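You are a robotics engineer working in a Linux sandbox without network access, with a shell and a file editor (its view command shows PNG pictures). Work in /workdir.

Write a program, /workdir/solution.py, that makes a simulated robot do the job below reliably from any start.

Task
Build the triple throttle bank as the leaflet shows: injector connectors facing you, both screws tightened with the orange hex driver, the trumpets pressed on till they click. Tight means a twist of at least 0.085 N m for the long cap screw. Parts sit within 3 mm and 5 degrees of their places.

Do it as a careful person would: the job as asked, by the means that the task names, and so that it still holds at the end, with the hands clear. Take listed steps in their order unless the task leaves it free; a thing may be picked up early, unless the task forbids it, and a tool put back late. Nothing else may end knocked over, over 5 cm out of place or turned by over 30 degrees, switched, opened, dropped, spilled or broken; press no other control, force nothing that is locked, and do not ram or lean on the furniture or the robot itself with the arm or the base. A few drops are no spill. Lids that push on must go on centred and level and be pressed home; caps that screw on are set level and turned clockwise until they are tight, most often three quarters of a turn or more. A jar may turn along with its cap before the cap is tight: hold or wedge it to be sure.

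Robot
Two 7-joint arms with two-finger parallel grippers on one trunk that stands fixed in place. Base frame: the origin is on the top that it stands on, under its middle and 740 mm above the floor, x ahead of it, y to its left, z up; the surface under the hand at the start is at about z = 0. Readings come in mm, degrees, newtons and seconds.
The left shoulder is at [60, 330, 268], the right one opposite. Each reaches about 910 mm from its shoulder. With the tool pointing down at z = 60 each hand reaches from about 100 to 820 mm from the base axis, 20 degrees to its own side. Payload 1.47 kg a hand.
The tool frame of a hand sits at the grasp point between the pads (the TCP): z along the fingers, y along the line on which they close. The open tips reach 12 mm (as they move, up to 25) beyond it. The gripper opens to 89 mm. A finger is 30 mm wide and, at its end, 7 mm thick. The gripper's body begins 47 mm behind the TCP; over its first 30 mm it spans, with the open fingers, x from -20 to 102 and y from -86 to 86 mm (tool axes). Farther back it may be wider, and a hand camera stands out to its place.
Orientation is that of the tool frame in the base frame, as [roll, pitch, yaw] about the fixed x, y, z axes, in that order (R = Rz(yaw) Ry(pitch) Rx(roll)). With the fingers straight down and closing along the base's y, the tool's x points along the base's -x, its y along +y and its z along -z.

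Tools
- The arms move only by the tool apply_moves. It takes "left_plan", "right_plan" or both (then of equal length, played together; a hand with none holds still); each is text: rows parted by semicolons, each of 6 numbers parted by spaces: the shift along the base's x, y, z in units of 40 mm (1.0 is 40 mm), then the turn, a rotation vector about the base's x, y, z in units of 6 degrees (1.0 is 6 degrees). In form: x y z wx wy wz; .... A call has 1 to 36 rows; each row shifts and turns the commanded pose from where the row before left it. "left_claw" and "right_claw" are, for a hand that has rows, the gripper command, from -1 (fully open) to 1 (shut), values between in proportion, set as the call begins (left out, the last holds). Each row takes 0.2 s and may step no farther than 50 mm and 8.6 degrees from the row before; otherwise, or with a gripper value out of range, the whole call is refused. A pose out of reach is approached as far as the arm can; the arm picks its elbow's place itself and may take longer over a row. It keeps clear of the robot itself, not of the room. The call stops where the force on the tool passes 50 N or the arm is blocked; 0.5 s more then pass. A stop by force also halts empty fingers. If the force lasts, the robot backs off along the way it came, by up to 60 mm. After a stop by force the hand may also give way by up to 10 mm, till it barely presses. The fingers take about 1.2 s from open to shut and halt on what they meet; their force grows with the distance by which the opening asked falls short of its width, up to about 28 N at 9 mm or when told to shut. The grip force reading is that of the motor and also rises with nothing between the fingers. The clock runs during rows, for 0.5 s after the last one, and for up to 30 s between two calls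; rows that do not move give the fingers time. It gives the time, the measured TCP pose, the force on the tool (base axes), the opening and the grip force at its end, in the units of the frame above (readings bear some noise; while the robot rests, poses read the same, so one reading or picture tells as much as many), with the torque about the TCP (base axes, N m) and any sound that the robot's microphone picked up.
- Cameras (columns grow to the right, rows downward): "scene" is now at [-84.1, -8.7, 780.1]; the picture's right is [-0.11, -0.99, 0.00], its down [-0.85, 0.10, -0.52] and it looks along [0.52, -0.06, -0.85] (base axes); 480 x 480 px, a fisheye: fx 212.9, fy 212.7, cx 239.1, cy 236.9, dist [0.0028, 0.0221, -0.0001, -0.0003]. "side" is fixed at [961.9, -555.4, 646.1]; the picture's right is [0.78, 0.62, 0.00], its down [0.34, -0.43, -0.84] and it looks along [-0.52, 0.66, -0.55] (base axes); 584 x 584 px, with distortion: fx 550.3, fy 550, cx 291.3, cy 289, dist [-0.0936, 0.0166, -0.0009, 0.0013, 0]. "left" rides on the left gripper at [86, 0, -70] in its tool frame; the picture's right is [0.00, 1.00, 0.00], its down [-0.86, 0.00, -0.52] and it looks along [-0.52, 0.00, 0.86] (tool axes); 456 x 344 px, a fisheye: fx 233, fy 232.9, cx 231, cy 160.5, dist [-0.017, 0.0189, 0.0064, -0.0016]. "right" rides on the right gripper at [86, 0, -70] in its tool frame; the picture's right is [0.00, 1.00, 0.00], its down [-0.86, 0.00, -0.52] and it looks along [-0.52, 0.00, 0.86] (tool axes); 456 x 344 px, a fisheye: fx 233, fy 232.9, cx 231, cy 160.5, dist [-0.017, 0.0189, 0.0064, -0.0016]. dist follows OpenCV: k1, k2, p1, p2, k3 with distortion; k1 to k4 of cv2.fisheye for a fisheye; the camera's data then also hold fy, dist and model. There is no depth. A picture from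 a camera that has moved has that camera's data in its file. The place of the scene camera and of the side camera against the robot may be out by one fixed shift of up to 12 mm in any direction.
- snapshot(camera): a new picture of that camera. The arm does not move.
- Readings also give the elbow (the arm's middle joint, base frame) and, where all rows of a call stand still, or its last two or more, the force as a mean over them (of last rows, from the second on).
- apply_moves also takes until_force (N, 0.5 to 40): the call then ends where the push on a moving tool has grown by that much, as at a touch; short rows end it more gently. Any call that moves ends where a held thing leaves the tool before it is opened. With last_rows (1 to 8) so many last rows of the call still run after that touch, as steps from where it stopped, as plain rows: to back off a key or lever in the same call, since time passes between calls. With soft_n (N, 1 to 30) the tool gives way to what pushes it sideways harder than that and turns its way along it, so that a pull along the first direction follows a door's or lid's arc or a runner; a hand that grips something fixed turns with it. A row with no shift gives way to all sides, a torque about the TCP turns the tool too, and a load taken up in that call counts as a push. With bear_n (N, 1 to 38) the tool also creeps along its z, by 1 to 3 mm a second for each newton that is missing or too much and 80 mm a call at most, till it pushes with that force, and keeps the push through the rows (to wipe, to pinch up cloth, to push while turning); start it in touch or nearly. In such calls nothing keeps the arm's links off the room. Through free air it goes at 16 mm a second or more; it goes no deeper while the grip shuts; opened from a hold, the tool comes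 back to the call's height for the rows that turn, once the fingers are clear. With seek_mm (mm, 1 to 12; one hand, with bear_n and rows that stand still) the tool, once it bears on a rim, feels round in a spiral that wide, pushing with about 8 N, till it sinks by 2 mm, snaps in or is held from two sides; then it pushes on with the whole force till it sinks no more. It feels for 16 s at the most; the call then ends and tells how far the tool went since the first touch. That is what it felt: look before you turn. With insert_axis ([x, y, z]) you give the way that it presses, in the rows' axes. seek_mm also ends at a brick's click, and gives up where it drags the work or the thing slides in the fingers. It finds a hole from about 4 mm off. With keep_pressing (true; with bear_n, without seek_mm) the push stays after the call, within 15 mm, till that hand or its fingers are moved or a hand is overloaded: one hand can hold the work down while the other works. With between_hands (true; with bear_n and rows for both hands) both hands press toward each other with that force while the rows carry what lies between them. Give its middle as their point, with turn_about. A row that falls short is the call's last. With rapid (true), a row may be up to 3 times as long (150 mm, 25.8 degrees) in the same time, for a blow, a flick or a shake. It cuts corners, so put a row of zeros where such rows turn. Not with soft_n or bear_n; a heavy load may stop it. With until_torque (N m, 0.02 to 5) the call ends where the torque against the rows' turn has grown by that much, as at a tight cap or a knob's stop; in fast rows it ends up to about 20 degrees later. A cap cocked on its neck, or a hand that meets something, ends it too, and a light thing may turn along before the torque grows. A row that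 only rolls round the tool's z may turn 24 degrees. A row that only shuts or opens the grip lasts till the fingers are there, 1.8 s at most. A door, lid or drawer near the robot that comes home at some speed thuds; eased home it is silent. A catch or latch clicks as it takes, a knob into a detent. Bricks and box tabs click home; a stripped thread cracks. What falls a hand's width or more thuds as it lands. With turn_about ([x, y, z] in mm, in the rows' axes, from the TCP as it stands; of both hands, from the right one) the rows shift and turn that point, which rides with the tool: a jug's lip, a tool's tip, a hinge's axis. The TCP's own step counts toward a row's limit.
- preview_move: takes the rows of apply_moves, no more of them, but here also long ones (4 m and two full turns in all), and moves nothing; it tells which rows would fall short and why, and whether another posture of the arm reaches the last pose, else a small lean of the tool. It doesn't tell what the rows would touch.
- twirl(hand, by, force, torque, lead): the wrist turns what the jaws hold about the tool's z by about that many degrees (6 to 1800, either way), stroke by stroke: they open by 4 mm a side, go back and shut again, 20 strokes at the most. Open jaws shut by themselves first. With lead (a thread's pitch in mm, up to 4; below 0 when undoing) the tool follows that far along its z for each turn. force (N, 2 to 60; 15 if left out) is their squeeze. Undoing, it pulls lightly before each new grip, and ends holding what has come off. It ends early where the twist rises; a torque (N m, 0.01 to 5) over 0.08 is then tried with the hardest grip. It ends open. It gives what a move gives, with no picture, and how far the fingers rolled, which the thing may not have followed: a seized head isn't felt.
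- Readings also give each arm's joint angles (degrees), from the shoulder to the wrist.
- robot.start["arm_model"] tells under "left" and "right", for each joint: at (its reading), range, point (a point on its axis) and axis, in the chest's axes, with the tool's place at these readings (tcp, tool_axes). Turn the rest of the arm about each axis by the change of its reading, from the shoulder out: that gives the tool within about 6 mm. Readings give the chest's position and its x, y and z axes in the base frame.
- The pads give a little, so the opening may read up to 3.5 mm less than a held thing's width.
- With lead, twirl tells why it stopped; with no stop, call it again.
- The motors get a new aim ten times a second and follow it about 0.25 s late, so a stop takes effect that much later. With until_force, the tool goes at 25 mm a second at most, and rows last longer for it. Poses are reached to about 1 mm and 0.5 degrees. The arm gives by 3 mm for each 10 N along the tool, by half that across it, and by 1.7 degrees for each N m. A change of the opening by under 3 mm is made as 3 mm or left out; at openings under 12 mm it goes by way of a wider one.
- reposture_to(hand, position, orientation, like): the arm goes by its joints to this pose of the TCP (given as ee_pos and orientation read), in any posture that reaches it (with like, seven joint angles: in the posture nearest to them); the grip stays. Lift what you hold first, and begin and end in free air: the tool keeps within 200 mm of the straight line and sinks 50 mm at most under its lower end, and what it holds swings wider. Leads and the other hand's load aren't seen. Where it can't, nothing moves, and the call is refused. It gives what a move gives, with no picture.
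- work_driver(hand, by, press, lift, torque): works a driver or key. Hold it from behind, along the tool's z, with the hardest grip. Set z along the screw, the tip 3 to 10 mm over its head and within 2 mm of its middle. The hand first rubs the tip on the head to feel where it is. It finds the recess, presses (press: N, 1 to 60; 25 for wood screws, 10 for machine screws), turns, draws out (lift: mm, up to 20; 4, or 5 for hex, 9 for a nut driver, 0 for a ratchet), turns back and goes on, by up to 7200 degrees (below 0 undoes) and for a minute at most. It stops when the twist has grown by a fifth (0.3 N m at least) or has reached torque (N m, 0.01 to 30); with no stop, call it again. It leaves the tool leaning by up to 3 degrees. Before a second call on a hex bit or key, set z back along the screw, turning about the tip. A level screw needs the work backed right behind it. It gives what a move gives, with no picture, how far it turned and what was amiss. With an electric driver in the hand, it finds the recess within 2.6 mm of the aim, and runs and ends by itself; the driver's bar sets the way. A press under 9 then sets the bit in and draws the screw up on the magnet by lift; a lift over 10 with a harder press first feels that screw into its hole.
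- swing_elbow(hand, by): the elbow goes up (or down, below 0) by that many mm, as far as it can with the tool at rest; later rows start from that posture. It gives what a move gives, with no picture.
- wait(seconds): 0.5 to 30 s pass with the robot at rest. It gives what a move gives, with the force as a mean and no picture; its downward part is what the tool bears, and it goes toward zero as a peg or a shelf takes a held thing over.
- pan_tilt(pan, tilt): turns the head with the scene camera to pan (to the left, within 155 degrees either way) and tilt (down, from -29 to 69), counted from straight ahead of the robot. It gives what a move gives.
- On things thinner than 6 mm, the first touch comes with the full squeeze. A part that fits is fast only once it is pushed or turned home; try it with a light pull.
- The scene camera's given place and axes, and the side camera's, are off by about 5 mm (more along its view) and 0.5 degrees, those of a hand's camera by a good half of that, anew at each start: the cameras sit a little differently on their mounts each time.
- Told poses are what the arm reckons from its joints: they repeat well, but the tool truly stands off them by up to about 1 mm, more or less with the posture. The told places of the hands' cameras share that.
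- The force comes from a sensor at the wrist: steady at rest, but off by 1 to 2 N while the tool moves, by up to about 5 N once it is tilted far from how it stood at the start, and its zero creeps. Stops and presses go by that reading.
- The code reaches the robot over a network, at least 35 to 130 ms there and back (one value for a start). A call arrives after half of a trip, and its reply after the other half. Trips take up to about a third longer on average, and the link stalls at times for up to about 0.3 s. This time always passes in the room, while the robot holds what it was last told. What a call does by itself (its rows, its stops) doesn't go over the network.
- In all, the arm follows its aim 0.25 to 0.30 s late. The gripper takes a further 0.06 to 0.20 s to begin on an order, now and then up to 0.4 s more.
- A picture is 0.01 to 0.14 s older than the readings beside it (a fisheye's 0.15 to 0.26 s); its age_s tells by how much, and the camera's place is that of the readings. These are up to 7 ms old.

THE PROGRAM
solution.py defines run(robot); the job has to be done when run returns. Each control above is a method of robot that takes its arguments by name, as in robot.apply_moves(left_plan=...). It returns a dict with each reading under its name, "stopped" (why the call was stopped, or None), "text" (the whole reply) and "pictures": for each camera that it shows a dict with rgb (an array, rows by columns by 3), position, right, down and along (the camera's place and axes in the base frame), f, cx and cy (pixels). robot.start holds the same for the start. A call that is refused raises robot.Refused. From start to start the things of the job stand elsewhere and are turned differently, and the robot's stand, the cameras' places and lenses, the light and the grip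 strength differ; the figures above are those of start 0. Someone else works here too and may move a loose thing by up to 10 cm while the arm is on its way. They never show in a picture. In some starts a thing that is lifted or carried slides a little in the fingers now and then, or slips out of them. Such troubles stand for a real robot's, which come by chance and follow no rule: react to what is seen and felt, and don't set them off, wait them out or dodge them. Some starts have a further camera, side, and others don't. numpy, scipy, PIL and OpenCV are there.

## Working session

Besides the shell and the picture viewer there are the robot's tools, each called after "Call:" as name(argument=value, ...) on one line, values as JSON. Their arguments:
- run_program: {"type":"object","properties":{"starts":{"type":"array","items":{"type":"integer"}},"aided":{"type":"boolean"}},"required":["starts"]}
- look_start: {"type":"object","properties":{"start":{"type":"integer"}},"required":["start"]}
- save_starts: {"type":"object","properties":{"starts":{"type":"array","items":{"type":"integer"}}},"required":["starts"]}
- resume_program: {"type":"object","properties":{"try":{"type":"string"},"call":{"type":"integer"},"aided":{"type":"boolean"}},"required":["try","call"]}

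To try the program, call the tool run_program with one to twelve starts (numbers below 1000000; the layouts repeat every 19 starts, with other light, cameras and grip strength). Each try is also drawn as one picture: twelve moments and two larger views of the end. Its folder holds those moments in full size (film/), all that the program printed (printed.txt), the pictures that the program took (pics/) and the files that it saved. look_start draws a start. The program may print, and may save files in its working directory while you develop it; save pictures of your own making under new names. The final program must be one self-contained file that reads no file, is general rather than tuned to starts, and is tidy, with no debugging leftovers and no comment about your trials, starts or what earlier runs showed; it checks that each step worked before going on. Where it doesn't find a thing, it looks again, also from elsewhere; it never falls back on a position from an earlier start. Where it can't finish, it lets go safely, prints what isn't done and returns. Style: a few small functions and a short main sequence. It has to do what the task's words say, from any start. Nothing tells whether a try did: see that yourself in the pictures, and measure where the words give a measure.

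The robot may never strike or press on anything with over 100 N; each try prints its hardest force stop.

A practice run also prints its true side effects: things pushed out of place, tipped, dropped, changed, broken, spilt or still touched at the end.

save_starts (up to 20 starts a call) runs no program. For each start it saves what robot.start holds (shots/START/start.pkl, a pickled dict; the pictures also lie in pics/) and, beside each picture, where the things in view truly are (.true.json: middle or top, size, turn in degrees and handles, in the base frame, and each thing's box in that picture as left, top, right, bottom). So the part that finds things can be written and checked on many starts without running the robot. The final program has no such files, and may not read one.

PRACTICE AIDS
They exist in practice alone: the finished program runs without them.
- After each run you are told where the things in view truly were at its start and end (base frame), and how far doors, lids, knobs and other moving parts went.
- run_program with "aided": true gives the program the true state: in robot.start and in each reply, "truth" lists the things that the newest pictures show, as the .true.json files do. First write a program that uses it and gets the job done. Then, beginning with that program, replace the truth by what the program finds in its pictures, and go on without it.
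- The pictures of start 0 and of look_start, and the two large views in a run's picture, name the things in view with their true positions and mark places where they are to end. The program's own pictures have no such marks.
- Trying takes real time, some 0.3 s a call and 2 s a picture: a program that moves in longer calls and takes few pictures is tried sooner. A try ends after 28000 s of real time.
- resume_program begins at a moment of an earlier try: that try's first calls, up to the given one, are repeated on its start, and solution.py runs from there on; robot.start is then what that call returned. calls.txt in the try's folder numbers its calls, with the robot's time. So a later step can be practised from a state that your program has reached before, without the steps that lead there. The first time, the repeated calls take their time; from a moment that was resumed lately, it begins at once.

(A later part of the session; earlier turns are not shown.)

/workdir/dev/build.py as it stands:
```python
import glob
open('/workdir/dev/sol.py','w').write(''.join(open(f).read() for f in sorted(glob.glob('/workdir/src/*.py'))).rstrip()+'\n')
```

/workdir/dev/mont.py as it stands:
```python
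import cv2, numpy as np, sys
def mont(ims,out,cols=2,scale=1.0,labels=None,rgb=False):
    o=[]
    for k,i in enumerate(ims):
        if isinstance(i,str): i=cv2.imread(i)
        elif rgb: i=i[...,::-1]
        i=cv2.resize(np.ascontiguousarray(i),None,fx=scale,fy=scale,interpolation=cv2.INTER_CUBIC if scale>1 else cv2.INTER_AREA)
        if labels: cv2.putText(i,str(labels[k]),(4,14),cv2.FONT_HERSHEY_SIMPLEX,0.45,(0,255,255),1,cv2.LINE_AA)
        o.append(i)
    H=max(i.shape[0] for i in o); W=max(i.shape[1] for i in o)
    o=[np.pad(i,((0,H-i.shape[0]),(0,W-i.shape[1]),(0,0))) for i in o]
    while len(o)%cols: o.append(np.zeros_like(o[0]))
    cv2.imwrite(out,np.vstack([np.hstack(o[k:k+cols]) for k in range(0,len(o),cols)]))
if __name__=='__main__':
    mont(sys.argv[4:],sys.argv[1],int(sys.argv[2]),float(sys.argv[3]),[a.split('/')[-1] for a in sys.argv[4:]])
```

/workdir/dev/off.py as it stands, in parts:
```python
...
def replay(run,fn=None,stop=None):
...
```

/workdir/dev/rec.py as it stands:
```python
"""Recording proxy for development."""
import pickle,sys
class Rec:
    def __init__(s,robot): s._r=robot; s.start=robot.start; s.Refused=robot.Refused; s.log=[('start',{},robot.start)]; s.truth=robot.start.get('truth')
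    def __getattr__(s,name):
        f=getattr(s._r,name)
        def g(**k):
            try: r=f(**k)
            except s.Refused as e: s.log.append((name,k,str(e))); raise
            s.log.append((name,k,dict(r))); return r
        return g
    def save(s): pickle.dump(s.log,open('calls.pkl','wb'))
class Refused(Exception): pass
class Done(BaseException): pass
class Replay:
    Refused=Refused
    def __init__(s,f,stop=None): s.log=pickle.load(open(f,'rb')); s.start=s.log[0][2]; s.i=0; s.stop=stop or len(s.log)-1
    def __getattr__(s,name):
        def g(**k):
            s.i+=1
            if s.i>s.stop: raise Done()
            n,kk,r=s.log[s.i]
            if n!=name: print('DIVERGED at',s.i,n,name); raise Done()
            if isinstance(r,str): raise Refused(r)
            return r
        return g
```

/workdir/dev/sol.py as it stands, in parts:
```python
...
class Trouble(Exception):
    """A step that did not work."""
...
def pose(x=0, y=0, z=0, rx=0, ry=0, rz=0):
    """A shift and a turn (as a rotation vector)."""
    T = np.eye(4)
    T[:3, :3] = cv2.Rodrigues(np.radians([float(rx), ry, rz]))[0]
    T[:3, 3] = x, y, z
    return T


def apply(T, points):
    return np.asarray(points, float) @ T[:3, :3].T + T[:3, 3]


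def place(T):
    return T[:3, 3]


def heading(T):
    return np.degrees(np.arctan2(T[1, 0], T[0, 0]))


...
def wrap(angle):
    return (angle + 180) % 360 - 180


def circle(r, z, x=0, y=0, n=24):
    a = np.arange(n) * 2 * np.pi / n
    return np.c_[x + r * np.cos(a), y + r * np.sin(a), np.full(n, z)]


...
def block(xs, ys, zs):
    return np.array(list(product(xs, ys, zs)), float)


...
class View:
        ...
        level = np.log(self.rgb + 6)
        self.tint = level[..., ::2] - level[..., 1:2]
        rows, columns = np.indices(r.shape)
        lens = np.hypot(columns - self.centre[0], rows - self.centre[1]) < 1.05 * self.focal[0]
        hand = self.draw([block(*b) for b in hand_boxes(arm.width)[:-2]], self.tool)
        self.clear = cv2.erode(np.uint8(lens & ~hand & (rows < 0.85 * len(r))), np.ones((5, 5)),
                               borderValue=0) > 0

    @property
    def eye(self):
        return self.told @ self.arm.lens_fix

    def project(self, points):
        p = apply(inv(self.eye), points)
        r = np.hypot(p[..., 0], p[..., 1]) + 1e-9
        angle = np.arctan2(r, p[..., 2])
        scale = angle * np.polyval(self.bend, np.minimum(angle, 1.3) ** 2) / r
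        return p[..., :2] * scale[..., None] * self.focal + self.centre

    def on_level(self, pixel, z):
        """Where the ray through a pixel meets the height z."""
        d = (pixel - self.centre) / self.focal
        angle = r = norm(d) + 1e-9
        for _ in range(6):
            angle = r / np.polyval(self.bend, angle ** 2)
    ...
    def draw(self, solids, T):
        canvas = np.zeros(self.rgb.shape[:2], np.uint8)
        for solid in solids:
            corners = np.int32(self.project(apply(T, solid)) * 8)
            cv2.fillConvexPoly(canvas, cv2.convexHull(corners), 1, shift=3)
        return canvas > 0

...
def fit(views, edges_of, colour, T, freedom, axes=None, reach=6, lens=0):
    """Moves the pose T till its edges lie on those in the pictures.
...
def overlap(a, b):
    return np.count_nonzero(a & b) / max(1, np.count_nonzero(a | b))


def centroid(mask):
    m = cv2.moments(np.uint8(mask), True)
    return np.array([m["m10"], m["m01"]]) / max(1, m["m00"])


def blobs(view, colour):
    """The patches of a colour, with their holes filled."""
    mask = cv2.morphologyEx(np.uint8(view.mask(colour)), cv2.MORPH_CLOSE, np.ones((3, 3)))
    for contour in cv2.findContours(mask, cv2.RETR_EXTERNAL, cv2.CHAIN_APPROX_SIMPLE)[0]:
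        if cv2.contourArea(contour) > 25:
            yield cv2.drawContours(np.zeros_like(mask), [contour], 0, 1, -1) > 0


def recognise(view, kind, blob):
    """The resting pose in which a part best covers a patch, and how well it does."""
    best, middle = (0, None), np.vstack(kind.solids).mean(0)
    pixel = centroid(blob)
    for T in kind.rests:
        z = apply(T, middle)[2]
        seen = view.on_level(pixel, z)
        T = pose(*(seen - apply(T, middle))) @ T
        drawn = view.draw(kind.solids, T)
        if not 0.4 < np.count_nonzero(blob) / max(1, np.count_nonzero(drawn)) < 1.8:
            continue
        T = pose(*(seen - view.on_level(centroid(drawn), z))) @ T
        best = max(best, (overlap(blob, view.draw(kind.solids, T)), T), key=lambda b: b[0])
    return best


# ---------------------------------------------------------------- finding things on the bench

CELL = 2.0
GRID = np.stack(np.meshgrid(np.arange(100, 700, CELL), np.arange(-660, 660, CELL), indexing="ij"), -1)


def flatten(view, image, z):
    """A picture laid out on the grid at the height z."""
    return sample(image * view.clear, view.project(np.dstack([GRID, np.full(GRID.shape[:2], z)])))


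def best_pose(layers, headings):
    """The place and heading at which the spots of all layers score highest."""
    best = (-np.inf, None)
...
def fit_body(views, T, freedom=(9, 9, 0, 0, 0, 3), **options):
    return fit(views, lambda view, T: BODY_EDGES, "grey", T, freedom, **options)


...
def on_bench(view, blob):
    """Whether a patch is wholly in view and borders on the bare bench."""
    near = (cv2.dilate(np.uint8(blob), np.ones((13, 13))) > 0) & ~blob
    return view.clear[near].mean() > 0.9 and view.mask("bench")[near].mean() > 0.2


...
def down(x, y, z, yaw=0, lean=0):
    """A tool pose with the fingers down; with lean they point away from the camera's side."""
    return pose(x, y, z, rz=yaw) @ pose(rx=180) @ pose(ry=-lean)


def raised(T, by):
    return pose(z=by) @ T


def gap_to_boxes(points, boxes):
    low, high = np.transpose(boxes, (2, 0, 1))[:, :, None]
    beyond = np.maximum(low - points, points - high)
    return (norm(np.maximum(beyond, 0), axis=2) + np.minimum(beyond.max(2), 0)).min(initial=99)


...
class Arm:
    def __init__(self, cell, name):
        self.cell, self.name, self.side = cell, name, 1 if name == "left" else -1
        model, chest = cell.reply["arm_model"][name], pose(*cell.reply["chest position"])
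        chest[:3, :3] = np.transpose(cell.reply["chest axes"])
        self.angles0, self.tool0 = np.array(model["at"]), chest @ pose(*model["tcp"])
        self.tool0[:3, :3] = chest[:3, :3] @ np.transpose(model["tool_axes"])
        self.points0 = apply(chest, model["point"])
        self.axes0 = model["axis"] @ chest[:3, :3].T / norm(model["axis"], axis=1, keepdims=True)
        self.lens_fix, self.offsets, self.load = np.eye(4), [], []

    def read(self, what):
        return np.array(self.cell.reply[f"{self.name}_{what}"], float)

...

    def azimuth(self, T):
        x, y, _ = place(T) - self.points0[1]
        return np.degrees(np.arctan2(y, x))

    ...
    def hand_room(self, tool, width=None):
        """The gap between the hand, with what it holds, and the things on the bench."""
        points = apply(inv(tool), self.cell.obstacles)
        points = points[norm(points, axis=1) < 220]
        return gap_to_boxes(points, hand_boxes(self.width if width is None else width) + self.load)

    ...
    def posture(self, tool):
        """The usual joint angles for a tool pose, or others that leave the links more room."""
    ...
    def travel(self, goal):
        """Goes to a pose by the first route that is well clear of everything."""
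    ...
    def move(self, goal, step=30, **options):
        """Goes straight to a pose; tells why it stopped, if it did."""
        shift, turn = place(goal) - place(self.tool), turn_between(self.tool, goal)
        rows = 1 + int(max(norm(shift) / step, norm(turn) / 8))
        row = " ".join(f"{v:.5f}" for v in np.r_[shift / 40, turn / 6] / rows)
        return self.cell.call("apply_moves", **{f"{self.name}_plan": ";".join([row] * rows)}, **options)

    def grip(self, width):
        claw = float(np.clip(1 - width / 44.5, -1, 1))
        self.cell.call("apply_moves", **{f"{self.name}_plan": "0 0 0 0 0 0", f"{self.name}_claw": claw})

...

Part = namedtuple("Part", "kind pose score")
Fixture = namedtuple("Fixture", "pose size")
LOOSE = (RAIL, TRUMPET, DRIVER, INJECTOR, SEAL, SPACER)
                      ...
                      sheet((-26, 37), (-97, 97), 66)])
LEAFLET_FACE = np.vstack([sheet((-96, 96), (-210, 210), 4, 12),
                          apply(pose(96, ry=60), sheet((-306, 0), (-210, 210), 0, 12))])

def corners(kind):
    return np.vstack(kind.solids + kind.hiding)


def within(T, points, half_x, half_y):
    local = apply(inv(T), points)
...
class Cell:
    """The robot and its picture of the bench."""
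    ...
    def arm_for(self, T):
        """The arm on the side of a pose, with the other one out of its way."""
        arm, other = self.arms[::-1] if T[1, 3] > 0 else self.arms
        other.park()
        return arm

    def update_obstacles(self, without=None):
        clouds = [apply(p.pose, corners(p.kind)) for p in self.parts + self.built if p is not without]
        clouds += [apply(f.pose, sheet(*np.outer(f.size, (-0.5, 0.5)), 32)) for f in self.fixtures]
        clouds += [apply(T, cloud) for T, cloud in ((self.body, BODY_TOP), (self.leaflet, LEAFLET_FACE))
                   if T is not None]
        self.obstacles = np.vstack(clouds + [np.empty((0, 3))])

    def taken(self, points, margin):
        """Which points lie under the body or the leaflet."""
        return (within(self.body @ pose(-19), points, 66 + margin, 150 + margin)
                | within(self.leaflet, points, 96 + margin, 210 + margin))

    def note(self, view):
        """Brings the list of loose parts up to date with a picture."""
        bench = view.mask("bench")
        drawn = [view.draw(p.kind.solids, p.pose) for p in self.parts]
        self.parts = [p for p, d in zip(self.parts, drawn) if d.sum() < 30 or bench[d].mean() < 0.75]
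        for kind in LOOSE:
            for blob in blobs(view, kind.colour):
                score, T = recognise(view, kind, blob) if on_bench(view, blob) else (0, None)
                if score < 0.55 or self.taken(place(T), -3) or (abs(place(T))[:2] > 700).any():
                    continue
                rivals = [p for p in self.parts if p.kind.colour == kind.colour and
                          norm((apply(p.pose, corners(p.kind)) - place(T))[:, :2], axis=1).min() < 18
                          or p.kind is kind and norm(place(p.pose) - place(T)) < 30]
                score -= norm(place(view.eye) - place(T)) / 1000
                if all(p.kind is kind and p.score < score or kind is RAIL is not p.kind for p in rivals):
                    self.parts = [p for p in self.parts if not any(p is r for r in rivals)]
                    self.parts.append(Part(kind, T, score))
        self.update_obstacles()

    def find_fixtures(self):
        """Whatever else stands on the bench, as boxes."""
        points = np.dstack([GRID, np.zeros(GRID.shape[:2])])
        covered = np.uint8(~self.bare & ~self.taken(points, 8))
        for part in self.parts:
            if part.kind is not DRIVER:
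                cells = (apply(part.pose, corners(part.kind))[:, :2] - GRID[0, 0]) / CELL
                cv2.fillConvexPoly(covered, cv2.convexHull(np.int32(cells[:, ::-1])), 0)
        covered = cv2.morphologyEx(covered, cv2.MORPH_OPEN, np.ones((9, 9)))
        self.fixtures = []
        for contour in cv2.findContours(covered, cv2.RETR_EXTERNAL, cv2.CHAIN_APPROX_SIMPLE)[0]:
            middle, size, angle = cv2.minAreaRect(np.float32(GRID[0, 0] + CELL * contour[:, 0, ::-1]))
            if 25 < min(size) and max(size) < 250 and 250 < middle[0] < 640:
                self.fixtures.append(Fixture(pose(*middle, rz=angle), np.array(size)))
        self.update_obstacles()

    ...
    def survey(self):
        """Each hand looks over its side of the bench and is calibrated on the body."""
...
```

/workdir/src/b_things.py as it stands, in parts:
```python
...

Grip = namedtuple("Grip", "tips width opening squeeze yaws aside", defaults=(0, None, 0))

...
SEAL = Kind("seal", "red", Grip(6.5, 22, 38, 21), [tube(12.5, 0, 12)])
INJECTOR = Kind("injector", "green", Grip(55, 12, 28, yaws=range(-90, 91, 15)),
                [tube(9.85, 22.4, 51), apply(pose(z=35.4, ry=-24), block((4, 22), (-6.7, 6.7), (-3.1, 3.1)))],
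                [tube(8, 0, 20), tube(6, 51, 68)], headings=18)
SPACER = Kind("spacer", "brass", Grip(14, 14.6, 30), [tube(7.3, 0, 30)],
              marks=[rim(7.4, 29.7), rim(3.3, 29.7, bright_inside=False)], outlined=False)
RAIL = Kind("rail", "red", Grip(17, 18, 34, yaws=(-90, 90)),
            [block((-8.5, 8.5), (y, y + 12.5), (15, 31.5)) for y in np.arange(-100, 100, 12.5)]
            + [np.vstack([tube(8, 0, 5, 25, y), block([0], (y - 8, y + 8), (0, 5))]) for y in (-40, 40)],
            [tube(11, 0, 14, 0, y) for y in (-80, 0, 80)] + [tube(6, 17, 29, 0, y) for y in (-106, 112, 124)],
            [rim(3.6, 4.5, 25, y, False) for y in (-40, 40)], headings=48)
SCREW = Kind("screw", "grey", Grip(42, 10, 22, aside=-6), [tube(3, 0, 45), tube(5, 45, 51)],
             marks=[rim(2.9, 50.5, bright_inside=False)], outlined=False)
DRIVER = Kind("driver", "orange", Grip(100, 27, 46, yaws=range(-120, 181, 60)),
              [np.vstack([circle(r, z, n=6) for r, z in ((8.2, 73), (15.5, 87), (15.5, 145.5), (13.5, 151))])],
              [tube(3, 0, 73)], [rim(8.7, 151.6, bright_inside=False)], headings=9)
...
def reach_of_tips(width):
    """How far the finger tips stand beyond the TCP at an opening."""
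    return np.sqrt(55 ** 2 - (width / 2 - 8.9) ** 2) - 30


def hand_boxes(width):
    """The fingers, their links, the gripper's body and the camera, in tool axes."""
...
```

View /workdir/my/a.png

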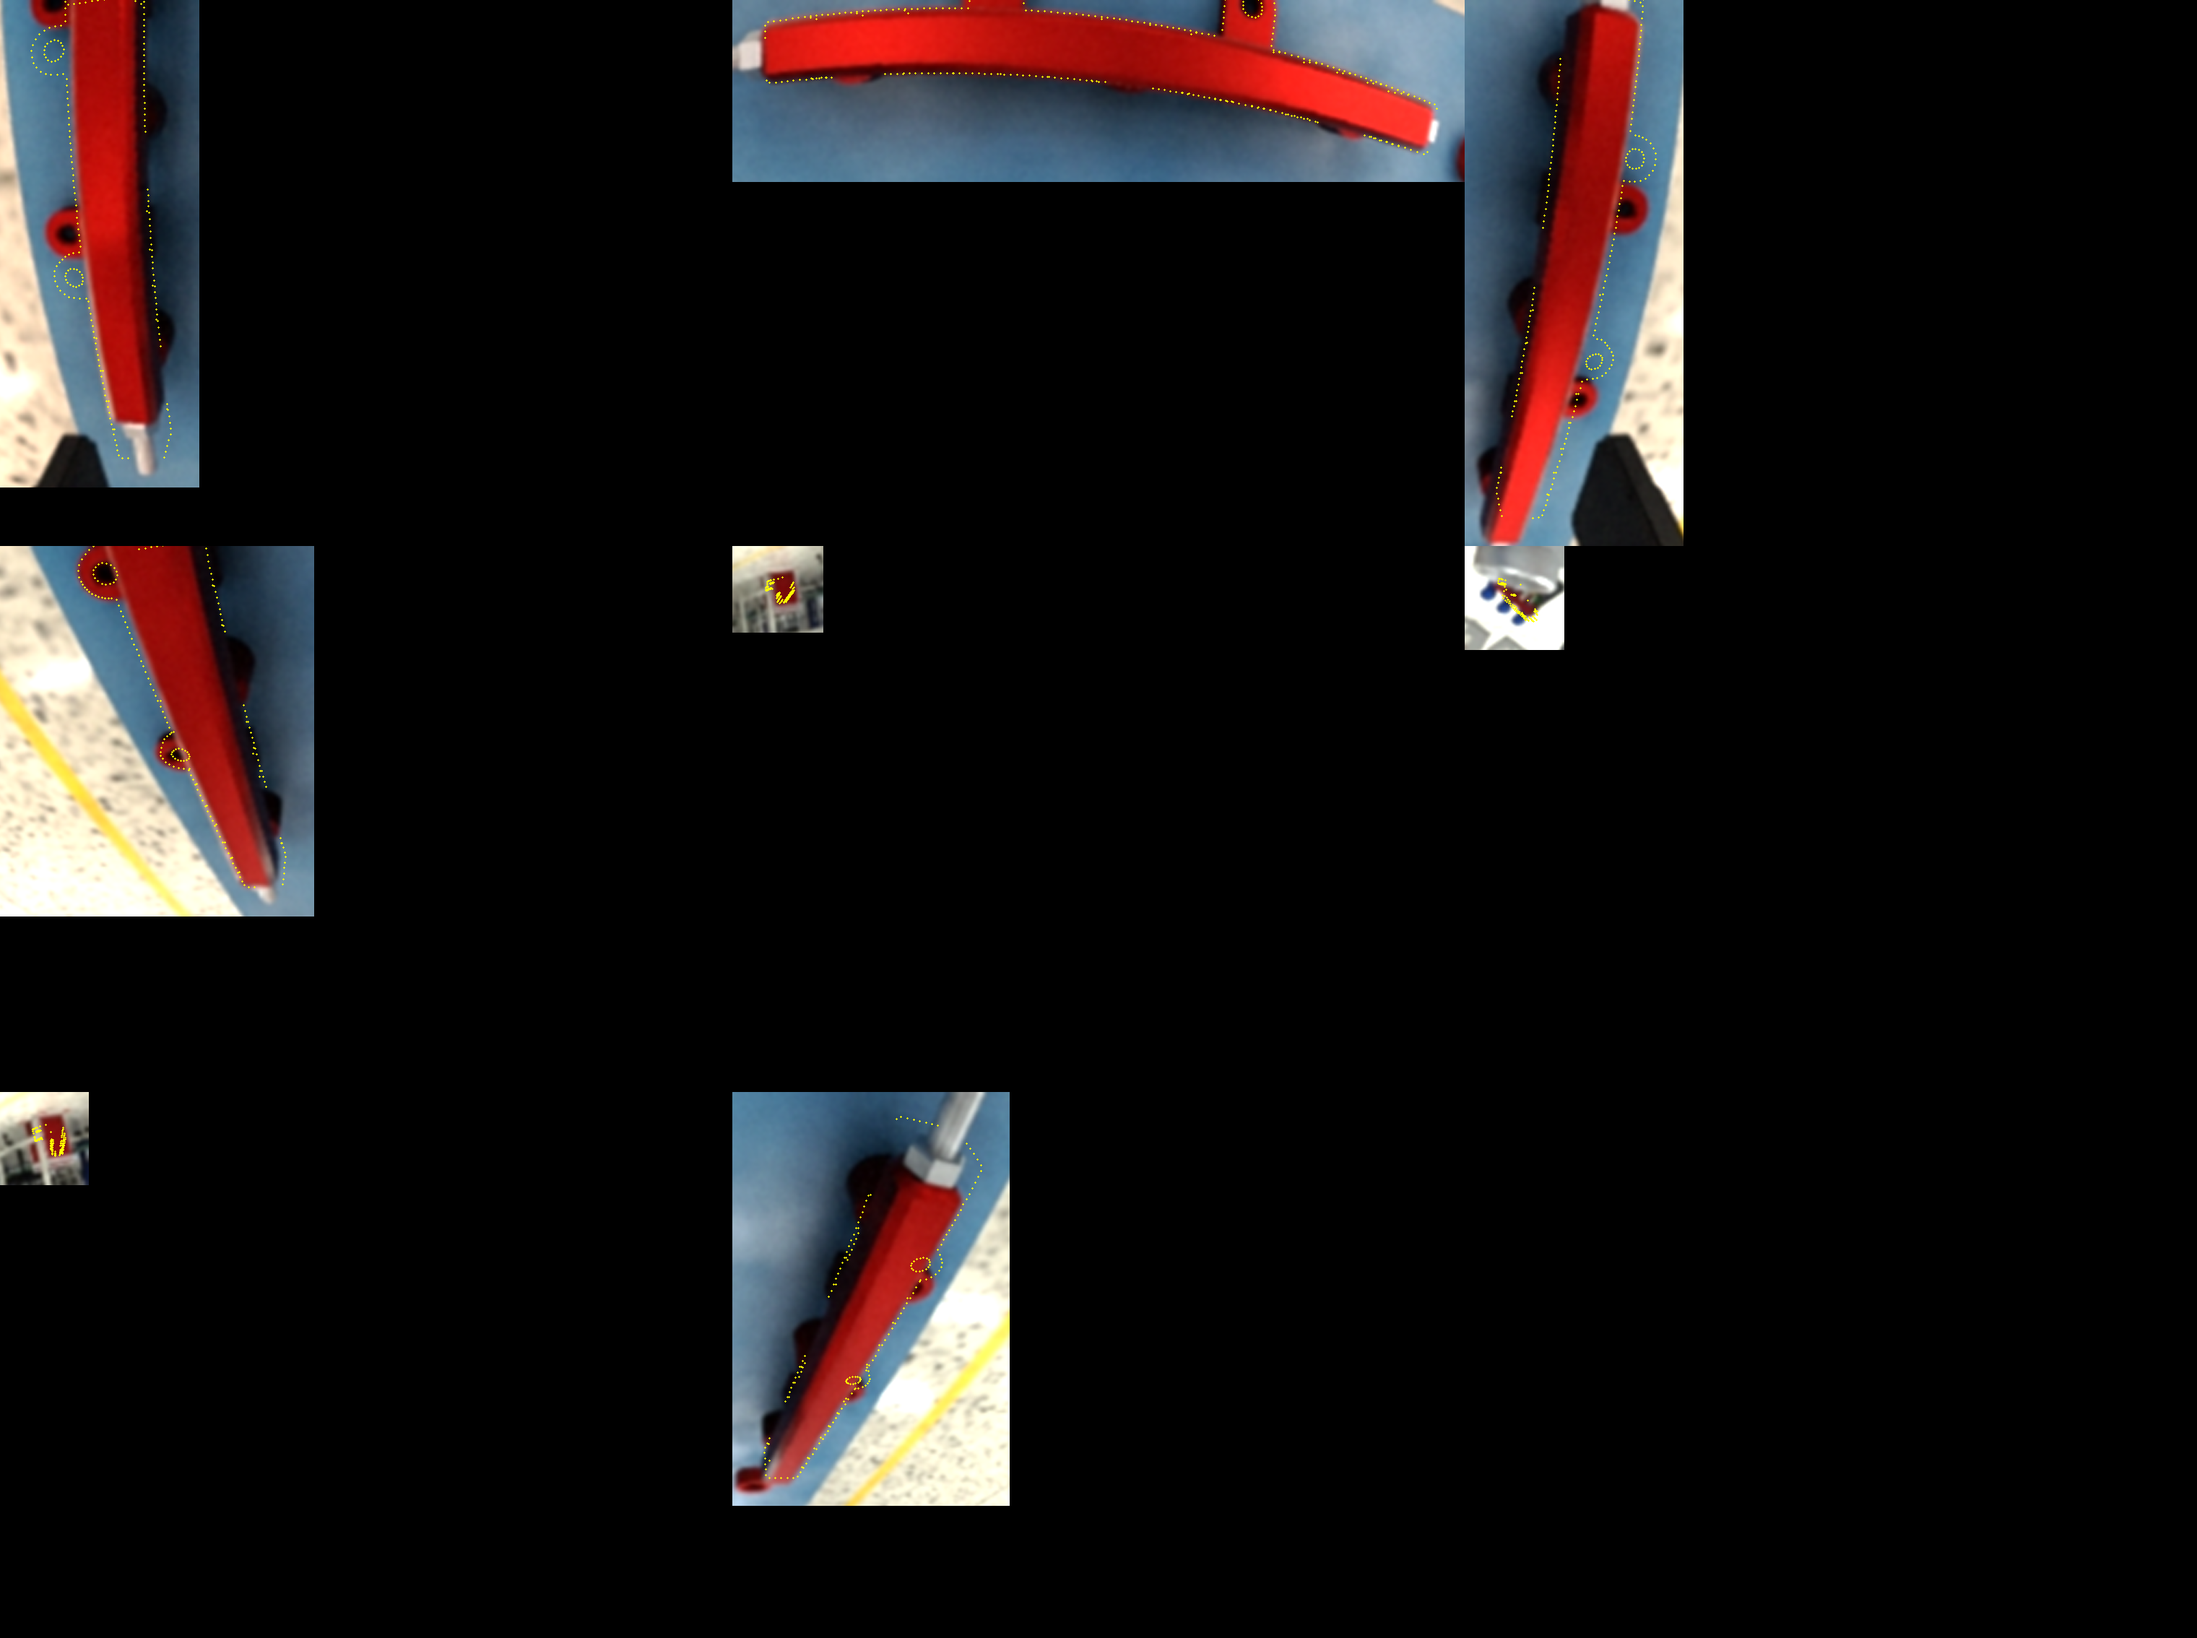

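```bash
cd /workdir && python3 - <<'E'
s=open('src/c_vision.py').read()
a=s.index('def recognise(')
s=s[:a]+'''def recognise(view, kind, blob):
    """How well a part at rest covers a patch, and in which pose it does so best."""
    def scored(T):
        return overlap(blob, view.draw(kind.solids, T) & view.clear), T

    found, middle, pixel = [(0, None)], np.vstack(kind.solids).mean(0), centroid(blob)
    for T in kind.rests:
        z = apply(T, middle)[2]
        seen = view.on_level(pixel, z)
        T = pose(*(seen - apply(T, middle))) @ T
        drawn = view.draw(kind.solids, T)
        if 0.4 < np.count_nonzero(blob) / max(1, np.count_nonzero(drawn)) < 1.8:
            found.append(scored(pose(*(seen - view.on_level(centroid(drawn), z))) @ T))
    best = highest(found)
    for step in (8, 8, 4, 4, 2, 2, 1) * (best[0] > 0.4):
        for x, y, turn in step * np.eye(3)[:3 - kind.round]:
            best = highest([best, scored(best[1] @ pose(x, y, rz=turn / 2)),
                            scored(best[1] @ pose(-x, -y, rz=-turn / 2))])
    return best


def fit_part(views, part, freedom=None, **options):
    """A part moved onto its edges in the pictures; its score is the share of them found."""
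    kind = part.kind
    freedom = (4, 4, 0, 0, 0, 0 if kind.round else 8) if freedom is None else freedom
    return Part(kind, *fit(views, kind.edges, kind.colour, part.pose, freedom, **options))


'''
open('src/c_vision.py','w').write(s)

s=open('src/a_geometry.py').read()
s=s.replace('''def circle(''','''def highest(scored):
    return max(scored, key=lambda entry: entry[0])


def circle(''')
open('src/a_geometry.py','w').write(s)

s=open('src/b_things.py').read()
s=s.replace('''Grip = namedtuple(''','''Part = namedtuple("Part", "kind pose score", defaults=[1])
Grip = namedtuple(''')
open('src/b_things.py','w').write(s)

s=open('src/f_cell.py').read()
s=s.replace('''Part = namedtuple("Part", "kind pose score")\n''','')
s=s.replace('''def corners(kind):
    return np.vstack(kind.solids + kind.hiding)


''','').replace('corners(p.kind)','p.kind.corners').replace('corners(part.kind)','part.kind.corners')
s=s.replace('''        for kind in LOOSE:
            for blob in blobs(view, kind.colour):
                score, T = recognise(view, kind, blob) if on_bench(view, blob) else (0, None)
                if score < 0.55 or self.taken(place(T), -3) or (abs(place(T))[:2] > 700).any():
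                    continue
''','''        for kind in LOOSE:
            mounted = view.draw(WHEEL * (kind is SPACER), self.body)
            for part in self.built:
                mounted |= view.draw(part.kind.solids * (part.kind.colour == kind.colour), part.pose)
            for blob in blobs(view, kind.colour):
                if mounted[blob].mean() > 0.3 or not on_bench(view, blob):
                    continue
                score, T = recognise(view, kind, blob)
                if score < 0.55 or self.taken(place(T), -3) or (abs(place(T))[:2] > (680, 640)).any():
                    continue
''')
s=s.replace('''LEAFLET_FACE =''','''WHEEL = [block((-75, -25), (-130, -108), (25, 75))]
LEAFLET_FACE =''')
open('src/f_cell.py','w').write(s)

s=open('src/e_arm.py').read()
s=s.replace('self.lens_fix, self.offsets, self.load = np.eye(4), [], []','self.lens_fix, self.offsets, self.held = np.eye(4), [], None')
s=s.replace('''    def azimuth(self''','''    @property
    def load(self):
        """The box round the held part, in tool axes."""
        if self.held is None:
            return []
        points = apply(self.held.pose, self.held.kind.corners)
        return [np.c_[points.min(0), points.max(0)]]

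    def azimuth(self''')
s=s.replace('''        return gap_to_boxes(points, hand_boxes(self.width if width is None else width) + self.load)''',
'''        return gap_to_boxes(points, hand_boxes(width) if width else hand_boxes(self.width) + self.load)''')
s=s.replace('''"""The gap between the hand, with what it holds, and the things on the bench."""''','''"""The gap to the things on the bench, of the hand as it is or of the bare hand at an opening."""''')
s=s.replace('''    def grip(self''','''    def settle(self, goal):
        """Goes straight to a pose and makes up for what it falls short by."""
        for _ in range(4):
            if self.move(goal, 15, **GUARD * (norm(place(goal) - place(self.tool)) > 8)):
                raise Trouble(f"the {self.name} hand met something")
            if norm(place(goal) - place(self.tool)) < 0.3:
                break

    def lower(self, by, force, step=2):
        """Goes down till it pushes with that force; tells whether it did."""
        return bool(self.move(raised(self.tool, -by), step, until_force=force))

    def rise(self, by, step=15):
        self.move(raised(self.tool, by), step)

    def grip(self''').replace('''self.move(goal, 15, **GUARD * (norm(place(goal) - place(self.tool)) > 8))''','self.move(goal, 5, until_force=8)')
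open('src/e_arm.py','w').write(s)
E
cat > src/g_handling.py <<'E'
# ---------------------------------------------------------------- taking and setting down

CLEAR_HEIGHT = 85  # finger tips at this height pass over all loose parts but the driver
ANY_YAW = range(-180, 180, 15)
PECKS = [(0, 0)] + [p[:2] for r, n in ((0.8, 6), (1.6, 10), (2.5, 14)) for p in circle(r, 0, n=n)]


def roomiest(arm, options, width):
    """Of (cost, tool pose) options, one that the arm reaches with room round the hand."""
    rooms = [min(arm.hand_room(T, width), 10) for _, T in options]
    for room, (cost, T) in sorted(zip(rooms, options), key=lambda o: o[1][0] - o[0]):
        if room > 1 and all(arm.posture(raised(T, z)) is not None for z in (0, 80)):
            return T
    return None


def grasp(arm, part, yaws, leans):
    """The best tool pose for taking a part, if there is one."""
    grip, options = part.kind.grip, []
    for yaw, lean in product(yaws, leans):
        T = down(0, 0, 0, heading(part.pose) + yaw, lean)
        pad = (8 if lean else grip.aside, 0, reach_of_tips(grip.width))
        T = pose(*(apply(part.pose, (0, 0, grip.tips)) - apply(T, pad))) @ T
        options.append((abs(wrap(heading(T) - arm.azimuth(T))) / 40 + abs(wrap(yaw)) / 60 + lean / 4, T))
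    arm.cell.update_obstacles(without=part)
    tool = roomiest(arm, options, grip.opening)
    arm.cell.update_obstacles()
    return tool


def plan_grasp(arm, part):
    """A tool pose for taking a part, and whether the part can be mounted from that grip."""
    tool = grasp(arm, part, part.kind.grip.yaws or ANY_YAW, [0])
    if tool is not None:
        return tool, True
    yaws = part.kind.grip.yaws if part.kind in (RAIL, DRIVER) else ANY_YAW
    tool = grasp(arm, part, yaws, [0, 10, 20, 30, -15])
    if tool is None:
        raise Trouble(f"the {part.kind.name} at {place(part.pose)[:2].round()} cannot be reached")
    return tool, False


def above(tool, part, tips):
    """A grasp's tool pose, raised till the finger tips are at that height."""
    return raised(tool, tips - part.pose[2, 3] - part.kind.grip.tips)


def sight(arm, part):
    """Looks for a part where it was last seen; gives it as it is now, or None."""
    tool, _ = plan_grasp(arm, part)
    arm.travel(above(tool, part, part.kind.height + 130))
    view = arm.look()
    if part.kind is SCREW:
        return part
    arm.cell.forget(part)
    arm.cell.note(view)
    near = [p for p in arm.cell.parts if p.kind is part.kind and norm(place(p.pose) - place(part.pose)) < 40]
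    return arm.cell.renew(near[0], fit_part([view], near[0])) if near else None


def close_in(arm, part):
    """Brings the open hand over a part, looking as it comes; gives the part, or None if it is gone."""
    views = []
    for tips in (max(CLEAR_HEIGHT, part.kind.height + 30), part.kind.height + part.pose[2, 3] + 10):
        goal = above(plan_grasp(arm, part)[0], part, tips)
        if views:
            arm.settle(goal)
        else:
            arm.grip(part.kind.grip.opening)
            arm.travel(goal)
        views.append(arm.look())
        seen = fit_part(views[-1:], part, reach=5)
        if seen.score < 0.4:
            return None
        part = arm.cell.renew(part, seen)
    return part


def take(arm, part):
    """Grips a part, notes how it sits in the hand and lifts it; tells whether it can be mounted so."""
    grip = part.kind.grip
    tool, final = plan_grasp(arm, part)
    arm.settle(raised(tool, arm.tool[2, 3] - tool[2, 3]))
    arm.settle(tool)
    arm.grip(grip.squeeze)
    if abs(arm.width - grip.width) > 3:
        arm.grip(grip.opening)
        arm.rise(60)
        raise Trouble(f"the {part.kind.name} was missed")
    arm.cell.forget(part)
    seen = fit_part([arm.look()], part, reach=4)
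    arm.held = Part(part.kind, inv(arm.tool) @ seen.pose, seen.score)
    arm.rise(10, 4)
    arm.rise(70)
    return final


def let_go(arm, lift=50):
    """Opens the hand and lifts it clear; gives the part as it was left."""
    part = arm.held._replace(pose=arm.tool @ arm.held.pose)
    arm.grip(part.kind.grip.opening)
    arm.held = None
    arm.rise(lift, 10)
    return part


def set_aside(arm):
    """Stands the held part on a free spot of the bench, from where it is easy to take."""
    cell, kind = arm.cell, arm.held.kind
    spot = cell.free_spot(arm)
    options = [(abs(yaw) / 20, pose(*spot, rz=yaw) @ inv(arm.held.pose)) for yaw in ANY_YAW]
    tool = roomiest(arm, [(cost + abs(heading(T)) / 30, T) for cost, T in options], kind.grip.opening)
    if tool is None:
        raise Trouble(f"there is no room to set the {kind.name} down")
    arm.travel(raised(tool, 60))
    arm.move(raised(tool, 10), 5, until_force=6) or arm.lower(11, 4, 1)
    cell.parts.append(let_go(arm, CLEAR_HEIGHT))
    cell.update_obstacles()


def fetch(cell, kind):
    """Gets a part of a kind into a hand, held so that it can be mounted; gives the arm."""
    for _ in range(8):
        part = cell.find(kind)
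        arm = cell.arm_for(part.pose)
        part = sight(arm, part)
        part = part and close_in(arm, part)
        if part and take(arm, part):
            return arm
        if arm.held:
            set_aside(arm)
    raise Trouble(f"no {kind.name} could be picked up")


# ---------------------------------------------------------------- mounting

def check_hold(arm, view):
    """Measures anew how the held part sits in the fingers."""
    part = arm.held._replace(pose=view.tool @ arm.held.pose)
    seen = fit_part([view], part, (2, 0.5, 2, 0, 3, 0), axes=view.tool, reach=5)
    return seen


def body_seen(arm, view):
    """The body's pose as the arm sees it in its present posture."""
    for part in arm.cell.built + ([arm.held._replace(pose=view.tool @ arm.held.pose)] if arm.held else []):
        view.clear &= ~view.draw([*part.kind.solids, *part.kind.extra], part.pose)
    body, share = fit_body([view], arm.body, (1.5, 1.5, 0, 0, 0, 0.3), reach=4)
    return body if share > 0.3 else arm.body


def offer(arm, home, depth):
    """Holds the part over its place on the body; gives the tool pose that would bring it home."""
    kind = arm.held.kind
    targets = [home @ pose(rz=yaw) @ inv(arm.held.pose) for yaw in (ANY_YAW if kind.round else [0])]
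    options = [(abs(heading(T)) / 30, arm.body @ T) for T in targets]
    tool = roomiest(arm, options, kind.grip.width + 8)
    if tool is None:
        raise Trouble(f"there is no room to mount the {kind.name}")
    arm.travel(raised(tool, depth + 40))
    arm.settle(raised(tool, depth + 10))
    view = arm.look()
    check_hold(arm, view)
    return body_seen(arm, view) @ inv(arm.body) @ tool


def feel_in(arm, tool, depth, spare, force=6):
    """Lowers the held part, trying round about, till it sinks to within spare of the tool pose."""
    for shift in PECKS:
        arm.settle(raised(pose(*shift) @ tool, depth + 2.5))
        arm.lower(depth + 4, force, 1.5)
        if arm.tool[2, 3] - tool[2, 3] < spare:
            return
        arm.move(raised(arm.tool, tool[2, 3] + depth + 2.5 - arm.tool[2, 3]), 5)
    raise Trouble(f"the {arm.held.kind.name} does not go in")


def press(arm, width, top, force):
    """Presses a part down with the finger tips; gives the height at which they end."""
    arm.grip(width)
    reach = reach_of_tips(arm.width)
    arm.lower(arm.tool[2, 3] - reach - top + force / 2 + 3, force, 1.5)
    height = arm.tool[2, 3] - reach
    arm.rise(30)
    return height


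def fit_seal(cell, at):
    arm = fetch(cell, SEAL)
    tool = offer(arm, pose(*at, 45), 4)
    feel_in(arm, tool, 4, 9, 4)
    let_go(arm, 14)
    print(press(arm, 14, 57, 28))
    cell.add(Part(SEAL, arm.body @ pose(*at, 45)))


def fit_injector(cell, at):
    arm = fetch(cell, INJECTOR)
    feel_in(arm, offer(arm, pose(*at, 35), 22), 22, 2)
    cell.add(let_go(arm))


def fit_spacer(cell, at):
    arm = fetch(cell, SPACER)
    feel_in(arm, offer(arm, pose(*at, 60), 6), 6, 2)
    cell.add(let_go(arm))


def fit_rail(cell, at):
    arm = fetch(cell, RAIL)
    tool = offer(arm, pose(*at, 90), 13)
    feel_in(arm, tool, 13, 20)
    print(arm.tool[2, 3] - tool[2, 3])
E
python3 - <<'E'
s=open('/workdir/src/f_cell.py').read()
s=s.replace('''    def taken(self''','''    def forget(self, part):
        self.parts = [p for p in self.parts if p is not part]
        self.update_obstacles()

    def renew(self, old, new):
        self.parts.append(new)
        self.forget(old)
        return new

    def add(self, part):
        self.built.append(part)
        self.update_obstacles()

    def find(self, kind):
        """The loose part of a kind that was seen best."""
        found = [(p.score, p) for p in self.parts if p.kind is kind]
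        if not found:
            raise Trouble(f"no {kind.name} was found")
        return highest(found)[1]

    def free_spot(self, arm):
        """The place in easy reach that lies farthest from everything."""
        spots = block(range(400, 590, 15), arm.side * np.arange(120, 560, 15), [0])
        return highest((norm(self.obstacles[:, :2] - s[:2], axis=1).min(), s) for s in spots)[1]

    def taken(self''')
open('/workdir/src/f_cell.py','w').write(s)
E
cat > dev/spy.py <<'E'
"""Debug tracing by monkeypatching."""
import sol, numpy as np, functools, traceback, pickle
from sol import *
from rec import Rec
np.set_printoptions(precision=1,suppress=True,linewidth=170)
LOG=open('trace.txt','w'); DEPTH=[0]; CELL_=[None]
def P(*a): print('  '*DEPTH[0]+' '.join(str(x) for x in a),file=LOG,flush=True)
def fmt(v):
    if isinstance(v,sol.Part): return f'{v.kind.name}{fmt(v.pose)} s{v.score:.2f}'
    if isinstance(v,np.ndarray) and v.shape==(4,4):
        tilt=np.degrees(np.arccos(min(1,abs(v[2,2]))))
        return f'[{v[0,3]:.1f} {v[1,3]:.1f} {v[2,3]:.1f} h{heading(v):.1f}'+(f' t{tilt:.1f}]' if tilt>0.3 else ']')
    if isinstance(v,(sol.Arm,sol.Kind)): return v.name
    if isinstance(v,(sol.Cell,sol.View)): return ''
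    if isinstance(v,(tuple,list)): return '('+' '.join(fmt(x) for x in v)+')'
    if isinstance(v,float): return f'{v:.2f}'
    return str(v)
def trace(owner,name,nest=True):
    f=getattr(owner,name)
    @functools.wraps(f)
    def g(*a,**k):
        if nest: P('>',name,*[fmt(x) for x in a]); DEPTH[0]+=1
        try: r=f(*a,**k)
        except Trouble as e: P('!',name,e); raise
        finally:
            if nest: DEPTH[0]-=1
        if nest:
            if r is not None: P('<',name,fmt(r))
        else: P('=',name,*[fmt(x) for x in a[:2]],'->',fmt(r))
        return r
    setattr(owner,name,g)
SKIP=('left','right','chest','head','text','truth','pictures','clock','arm_model','stops so far','stopped in')
def install(robot,names=()):
    rec=Rec(robot); old=sol.Cell.call
    def call(s,control,**k):
        CELL_[0]=s
        try: r=old(s,control,**k)
        except Trouble as e: P('REFUSED',control,k,e); raise
        if control=='wait': return r
        h=k.get('hand') or ('left' if 'left_plan' in k else 'right'); a=s.arms[h=='left']; R=s.reply
        extra={x:v for x,v in R.items() if not x.startswith(SKIP) and v is not None}
        opt={x:v for x,v in k.items() if not x.endswith('plan') and x not in('hand','position','orientation','like')}
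        P(f'#{len(rec.log)-1} {R["clock"]:.0f}s',control[:5],h[0],fmt(a.tool),'F',a.read('contact_force'),'w',a.width,opt or '',extra or '')
        return r
    sol.Cell.call=call
    oldlook=sol.Arm.look
    def look(s):
        v=oldlook(s); T=rec.log[-1][2].get('truth') or []
        near=[t for t in T if np.hypot(*(np.array(t['centre'][:2])-place(s.tool)[:2]))<45]
        P(f'#{len(rec.log)-1} look',*[f"TRUE {t['name'].split()[-1]} {t['centre']} y{t['yaw']} t{t['tilt']}" for t in near])
        return v
    sol.Arm.look=look
    for n in ('fit_part','fit_body'): trace(sol,n,False)
    for n in ('fetch','sight','close_in','take','set_aside','offer','feel_in','press','let_go',*names):
        if hasattr(sol,n): trace(sol,n)
    return rec
def guarded(rec,fn):
    try: fn(rec)
    except Exception: P(traceback.format_exc()); print(traceback.format_exc()[-600:])
    finally:
        rec.save()
        c=CELL_[0]
        if c:
            c.robot=None; pickle.dump(c,open('cell.pkl','wb'))
E
cat > solution.py <<'E'
import sys; sys.path.insert(0,'/workdir/dev')
import sol, spy
def job(robot):
    c=sol.Cell(robot); c.survey()
    for p in c.parts: spy.P(spy.fmt(p))
    for at in sol.SEATS: sol.fit_seal(c,at)
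    for at in sol.SEATS: sol.fit_injector(c,at)
    for at in sol.POSTS: sol.fit_spacer(c,at)
def run(robot): spy.guarded(spy.install(robot),job)
E
python3 dev/build.py && python3 -c "
import sys; sys.path.insert(0,'dev'); import sol"
```

```text
(no output)
```

Call:
run_program(starts=[4], aided=true)

```text
start 4: the program ran to its end; ended at 74 s after 57 calls; force stops 0; side effects: none; picture: runs/014_start4/film.png
truly, at the start (base frame, mm): seat seal middle [599.0, -99.0, 6.0], turned 42.0 degrees; rail injector middle [447.0, -211.0, 34.0], turned 135.0 degrees; seat seal middle [575.0, -480.0, 6.0], turned 2.0 degrees; rail injector middle [333.0, -167.0, 34.0], turned 47.0 degrees; seat seal middle [566.0, -172.0, 6.0], turned -50.0 degrees; rail injector middle [476.0, -459.0, 34.0], turned 70.0 degrees; rail spacer middle [542.0, -32.0, 15.0], turned -157.0 degrees; rail spacer middle [526.0, -317.0, 15.0], turned -35.0 degrees; fuel rail middle [574.0, 114.0, 16.0], turned 88.0 degrees; long cap screw middle [490.0, 203.0, 30.0], turned 90.0 degrees; long cap screw middle [490.0, 247.0, 30.0], turned 90.0 degrees; intake trumpet middle [372.0, 252.0, 23.0], turned -99.0 degrees; intake trumpet middle [563.0, 434.0, 23.0], turned -134.0 degrees; intake trumpet middle [424.0, 331.0, 23.0], turned -167.0 degrees; triple bank leaflet middle [185.0, -23.0, 133.0], turned 88.0 degrees; large hex driver middle [570.0, 325.0, 80.0], turned 90.0 degrees
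truly, at the end (base frame, mm): seat seal middle [599.0, -99.0, 6.0], turned 42.0 degrees; rail injector middle [447.0, -211.0, 34.0], turned 135.0 degrees; seat seal middle [575.0, -480.0, 6.0], turned 2.0 degrees; rail injector middle [333.0, -167.0, 34.0], turned 47.0 degrees; seat seal middle [566.0, -172.0, 6.0], turned -50.0 degrees; rail injector middle [476.0, -459.0, 34.0], turned 70.0 degrees; rail spacer middle [542.0, -32.0, 15.0], turned -157.0 degrees; rail spacer middle [526.0, -317.0, 15.0], turned -35.0 degrees; fuel rail middle [574.0, 114.0, 16.0], turned 88.0 degrees; long cap screw middle [490.0, 203.0, 30.0], turned 90.0 degrees; long cap screw middle [490.0, 247.0, 30.0], turned 90.0 degrees; intake trumpet middle [372.0, 252.0, 23.0], turned -99.0 degrees; intake trumpet middle [563.0, 434.0, 23.0], turned -134.0 degrees; intake trumpet middle [424.0, 331.0, 23.0], turned -167.0 degrees; large hex driver middle [570.0, 325.0, 80.0], turned 90.0 degrees
ded
    try: fn(rec)
         ~~^^^^^
  File "solution.py", line 4, in job
    c=sol.Cell(robot); c.survey()
                       ~~~~~~~~^^
  File "/workdir/dev/sol.py", line 765, in survey
    self.note(view)
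    ~~~~~~~~~^^^^^^
  File "/workdir/dev/sol.py", line 692, in note
    score, T = recognise(view, kind, blob)
               ~~~~~~~~~^^^^^^^^^^^^^^^^^^
  File "/workdir/dev/sol.py", line 320, in recognise
    for step in (8, 8, 4, 4, 2, 2, 1) * (best[0] > 0.4):
                ~~~~~~~~~~~~~~~~~~~~~~^~~~~~~~~~~~~~~~~
TypeError: can't multiply sequence by non-int of type 'numpy.bool'
```

```bash
cd /workdir && sed -i 's/for step in (8, 8, 4, 4, 2, 2, 1) \* (best\[0\] > 0.4):/for step in (8, 8, 4, 4, 2, 2, 1) if best[0] > 0.4 else ():/' src/c_vision.py && cat > dev/t14.py <<'E'
from off import *
import time
t=time.time()
c,V=replay('014_start4')
print(time.time()-t)
for p in c.parts: print(p.kind.name,place(p.pose),heading(p.pose),p.score)
for f in c.fixtures: print(place(f.pose),heading(f.pose),f.size)
for a in c.arms: print(place(a.body),heading(a.body),place(a.lens_fix))
E
python3 dev/t14.py; wc -l src/*
```

```text
4.867037534713745
injector [ 443.08 -215.76   -0.  ] 56.49999999999999 0.3600729428896863
injector [ 469.88 -457.28   -0.  ] -16.499999999999993 0.32835761563010385
seal [ 574.01 -480.31    0.  ] 0.0 0.5623646200507404
seal [ 566.54 -172.67    0.  ] 0.0 0.5121863094534511
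seal [598.96 -99.6    0.  ] 0.0 0.6079264208904365
spacer [541.61 -33.71   0.  ] 0.0 0.18559876868934327
spacer [ 525.18 -319.9     0.  ] 0.0 0.2446826946706498
trumpet [423.53 332.31  -0.  ] 0.0 0.5894574403461312
trumpet [562.79 434.6   -0.  ] 0.0 0.5828697642873637
driver [568.42 323.85  -0.  ] 40.0 0.5522450575781043
rail [561.61 103.57  -0.  ] -1.5000000000000004 0.5404415341038975
trumpet [371.17 253.07  -0.  ] 0.0 0.5586036619458412
injector [ 330.08 -159.64   -0.  ] -56.99999999999999 0.33779913972433123
[570. 326.   0.] 90.0 [64. 40.]
[489. 226.   0.] 90.0 [104.  42.]
[ 385. -326.    0.] 90.0 [172.  46.]
[449.82 -26.32   0.  ] -0.11599268410435822 [-1.64 -0.1   2.15]
[449.86 -23.82  -0.  ] 0.035795439365544704 [-0.67  1.26  0.53]
   71 src/a_geometry.py
   79 src/b_things.py
  183 src/c_vision.py
   66 src/d_search.py
  196 src/e_arm.py
  173 src/f_cell.py
  213 src/g_handling.py
  981 total
```

Call:
run_program(starts=[4], aided=true)

```text
start 4: the program ran to its end; ended at 105 s after 83 calls; force stops 0; side effects: bank seal1 is still touched; picture: runs/015_start4/film.png
truly, at the start (base frame, mm): seat seal middle [599.0, -99.0, 6.0], turned 42.0 degrees; rail injector middle [447.0, -211.0, 34.0], turned 135.0 degrees; seat seal middle [575.0, -480.0, 6.0], turned 2.0 degrees; rail injector middle [333.0, -167.0, 34.0], turned 47.0 degrees; seat seal middle [566.0, -172.0, 6.0], turned -50.0 degrees; rail injector middle [476.0, -459.0, 34.0], turned 70.0 degrees; rail spacer middle [542.0, -32.0, 15.0], turned -157.0 degrees; rail spacer middle [526.0, -317.0, 15.0], turned -35.0 degrees; fuel rail middle [574.0, 114.0, 16.0], turned 88.0 degrees; long cap screw middle [490.0, 203.0, 30.0], turned 90.0 degrees; long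 cap screw middle [490.0, 247.0, 30.0], turned 90.0 degrees; intake trumpet middle [372.0, 252.0, 23.0], turned -99.0 degrees; intake trumpet middle [563.0, 434.0, 23.0], turned -134.0 degrees; intake trumpet middle [424.0, 331.0, 23.0], turned -167.0 degrees; triple bank leaflet middle [185.0, -23.0, 133.0], turned 88.0 degrees; large hex driver middle [570.0, 325.0, 80.0], turned 90.0 degrees
truly, at the end (base frame, mm): seat seal middle [598.0, -99.0, 86.0], turned 41.0 degrees; rail injector middle [447.0, -211.0, 34.0], turned 135.0 degrees; seat seal middle [575.0, -480.0, 6.0], turned 2.0 degrees; rail injector middle [333.0, -167.0, 34.0], turned 47.0 degrees; seat seal middle [566.0, -172.0, 6.0], turned -50.0 degrees; rail injector middle [476.0, -459.0, 34.0], turned 70.0 degrees; rail spacer middle [542.0, -32.0, 15.0], turned -157.0 degrees; rail spacer middle [526.0, -317.0, 15.0], turned -35.0 degrees; fuel rail middle [574.0, 114.0, 16.0], turned 88.0 degrees; long cap screw middle [490.0, 203.0, 30.0], turned 90.0 degrees; long cap screw middle [490.0, 247.0, 30.0], turned 90.0 degrees; intake trumpet middle [372.0, 252.0, 23.0], turned -99.0 degrees; intake trumpet middle [563.0, 434.0, 23.0], turned -134.0 degrees; intake trumpet middle [424.0, 331.0, 23.0], turned -167.0 degrees; large hex driver middle [570.0, 325.0, 80.0], turned 90.0 degrees; triple bank leaflet middle [185.0, -23.0, 133.0], turned 88.0 degrees
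Traceback (most recent call last):
  File "/workdir/dev/spy.py", line 58, in guarded
    try: fn(rec)
         ~~^^^^^
  File "solution.py", line 6, in job
    for at in sol.SEATS: sol.fit_seal(c,at)
                         ~~~~~~~~~~~~^^^^^^
  File "/workdir/dev/sol.py", line 958, in fit_seal
    tool = offer(arm, pose(*at, 45), 4)
  File "/workdir/dev/spy.py", line 23, in g
    try: r=f(*a,**k)
           ~^^^^^^^^
  File "/workdir/dev/sol.py", line 927, in offer
    raise Trouble(f"there is no room to mount the {kind.name}")
sol.Trouble: there is no room to mount the seal
```

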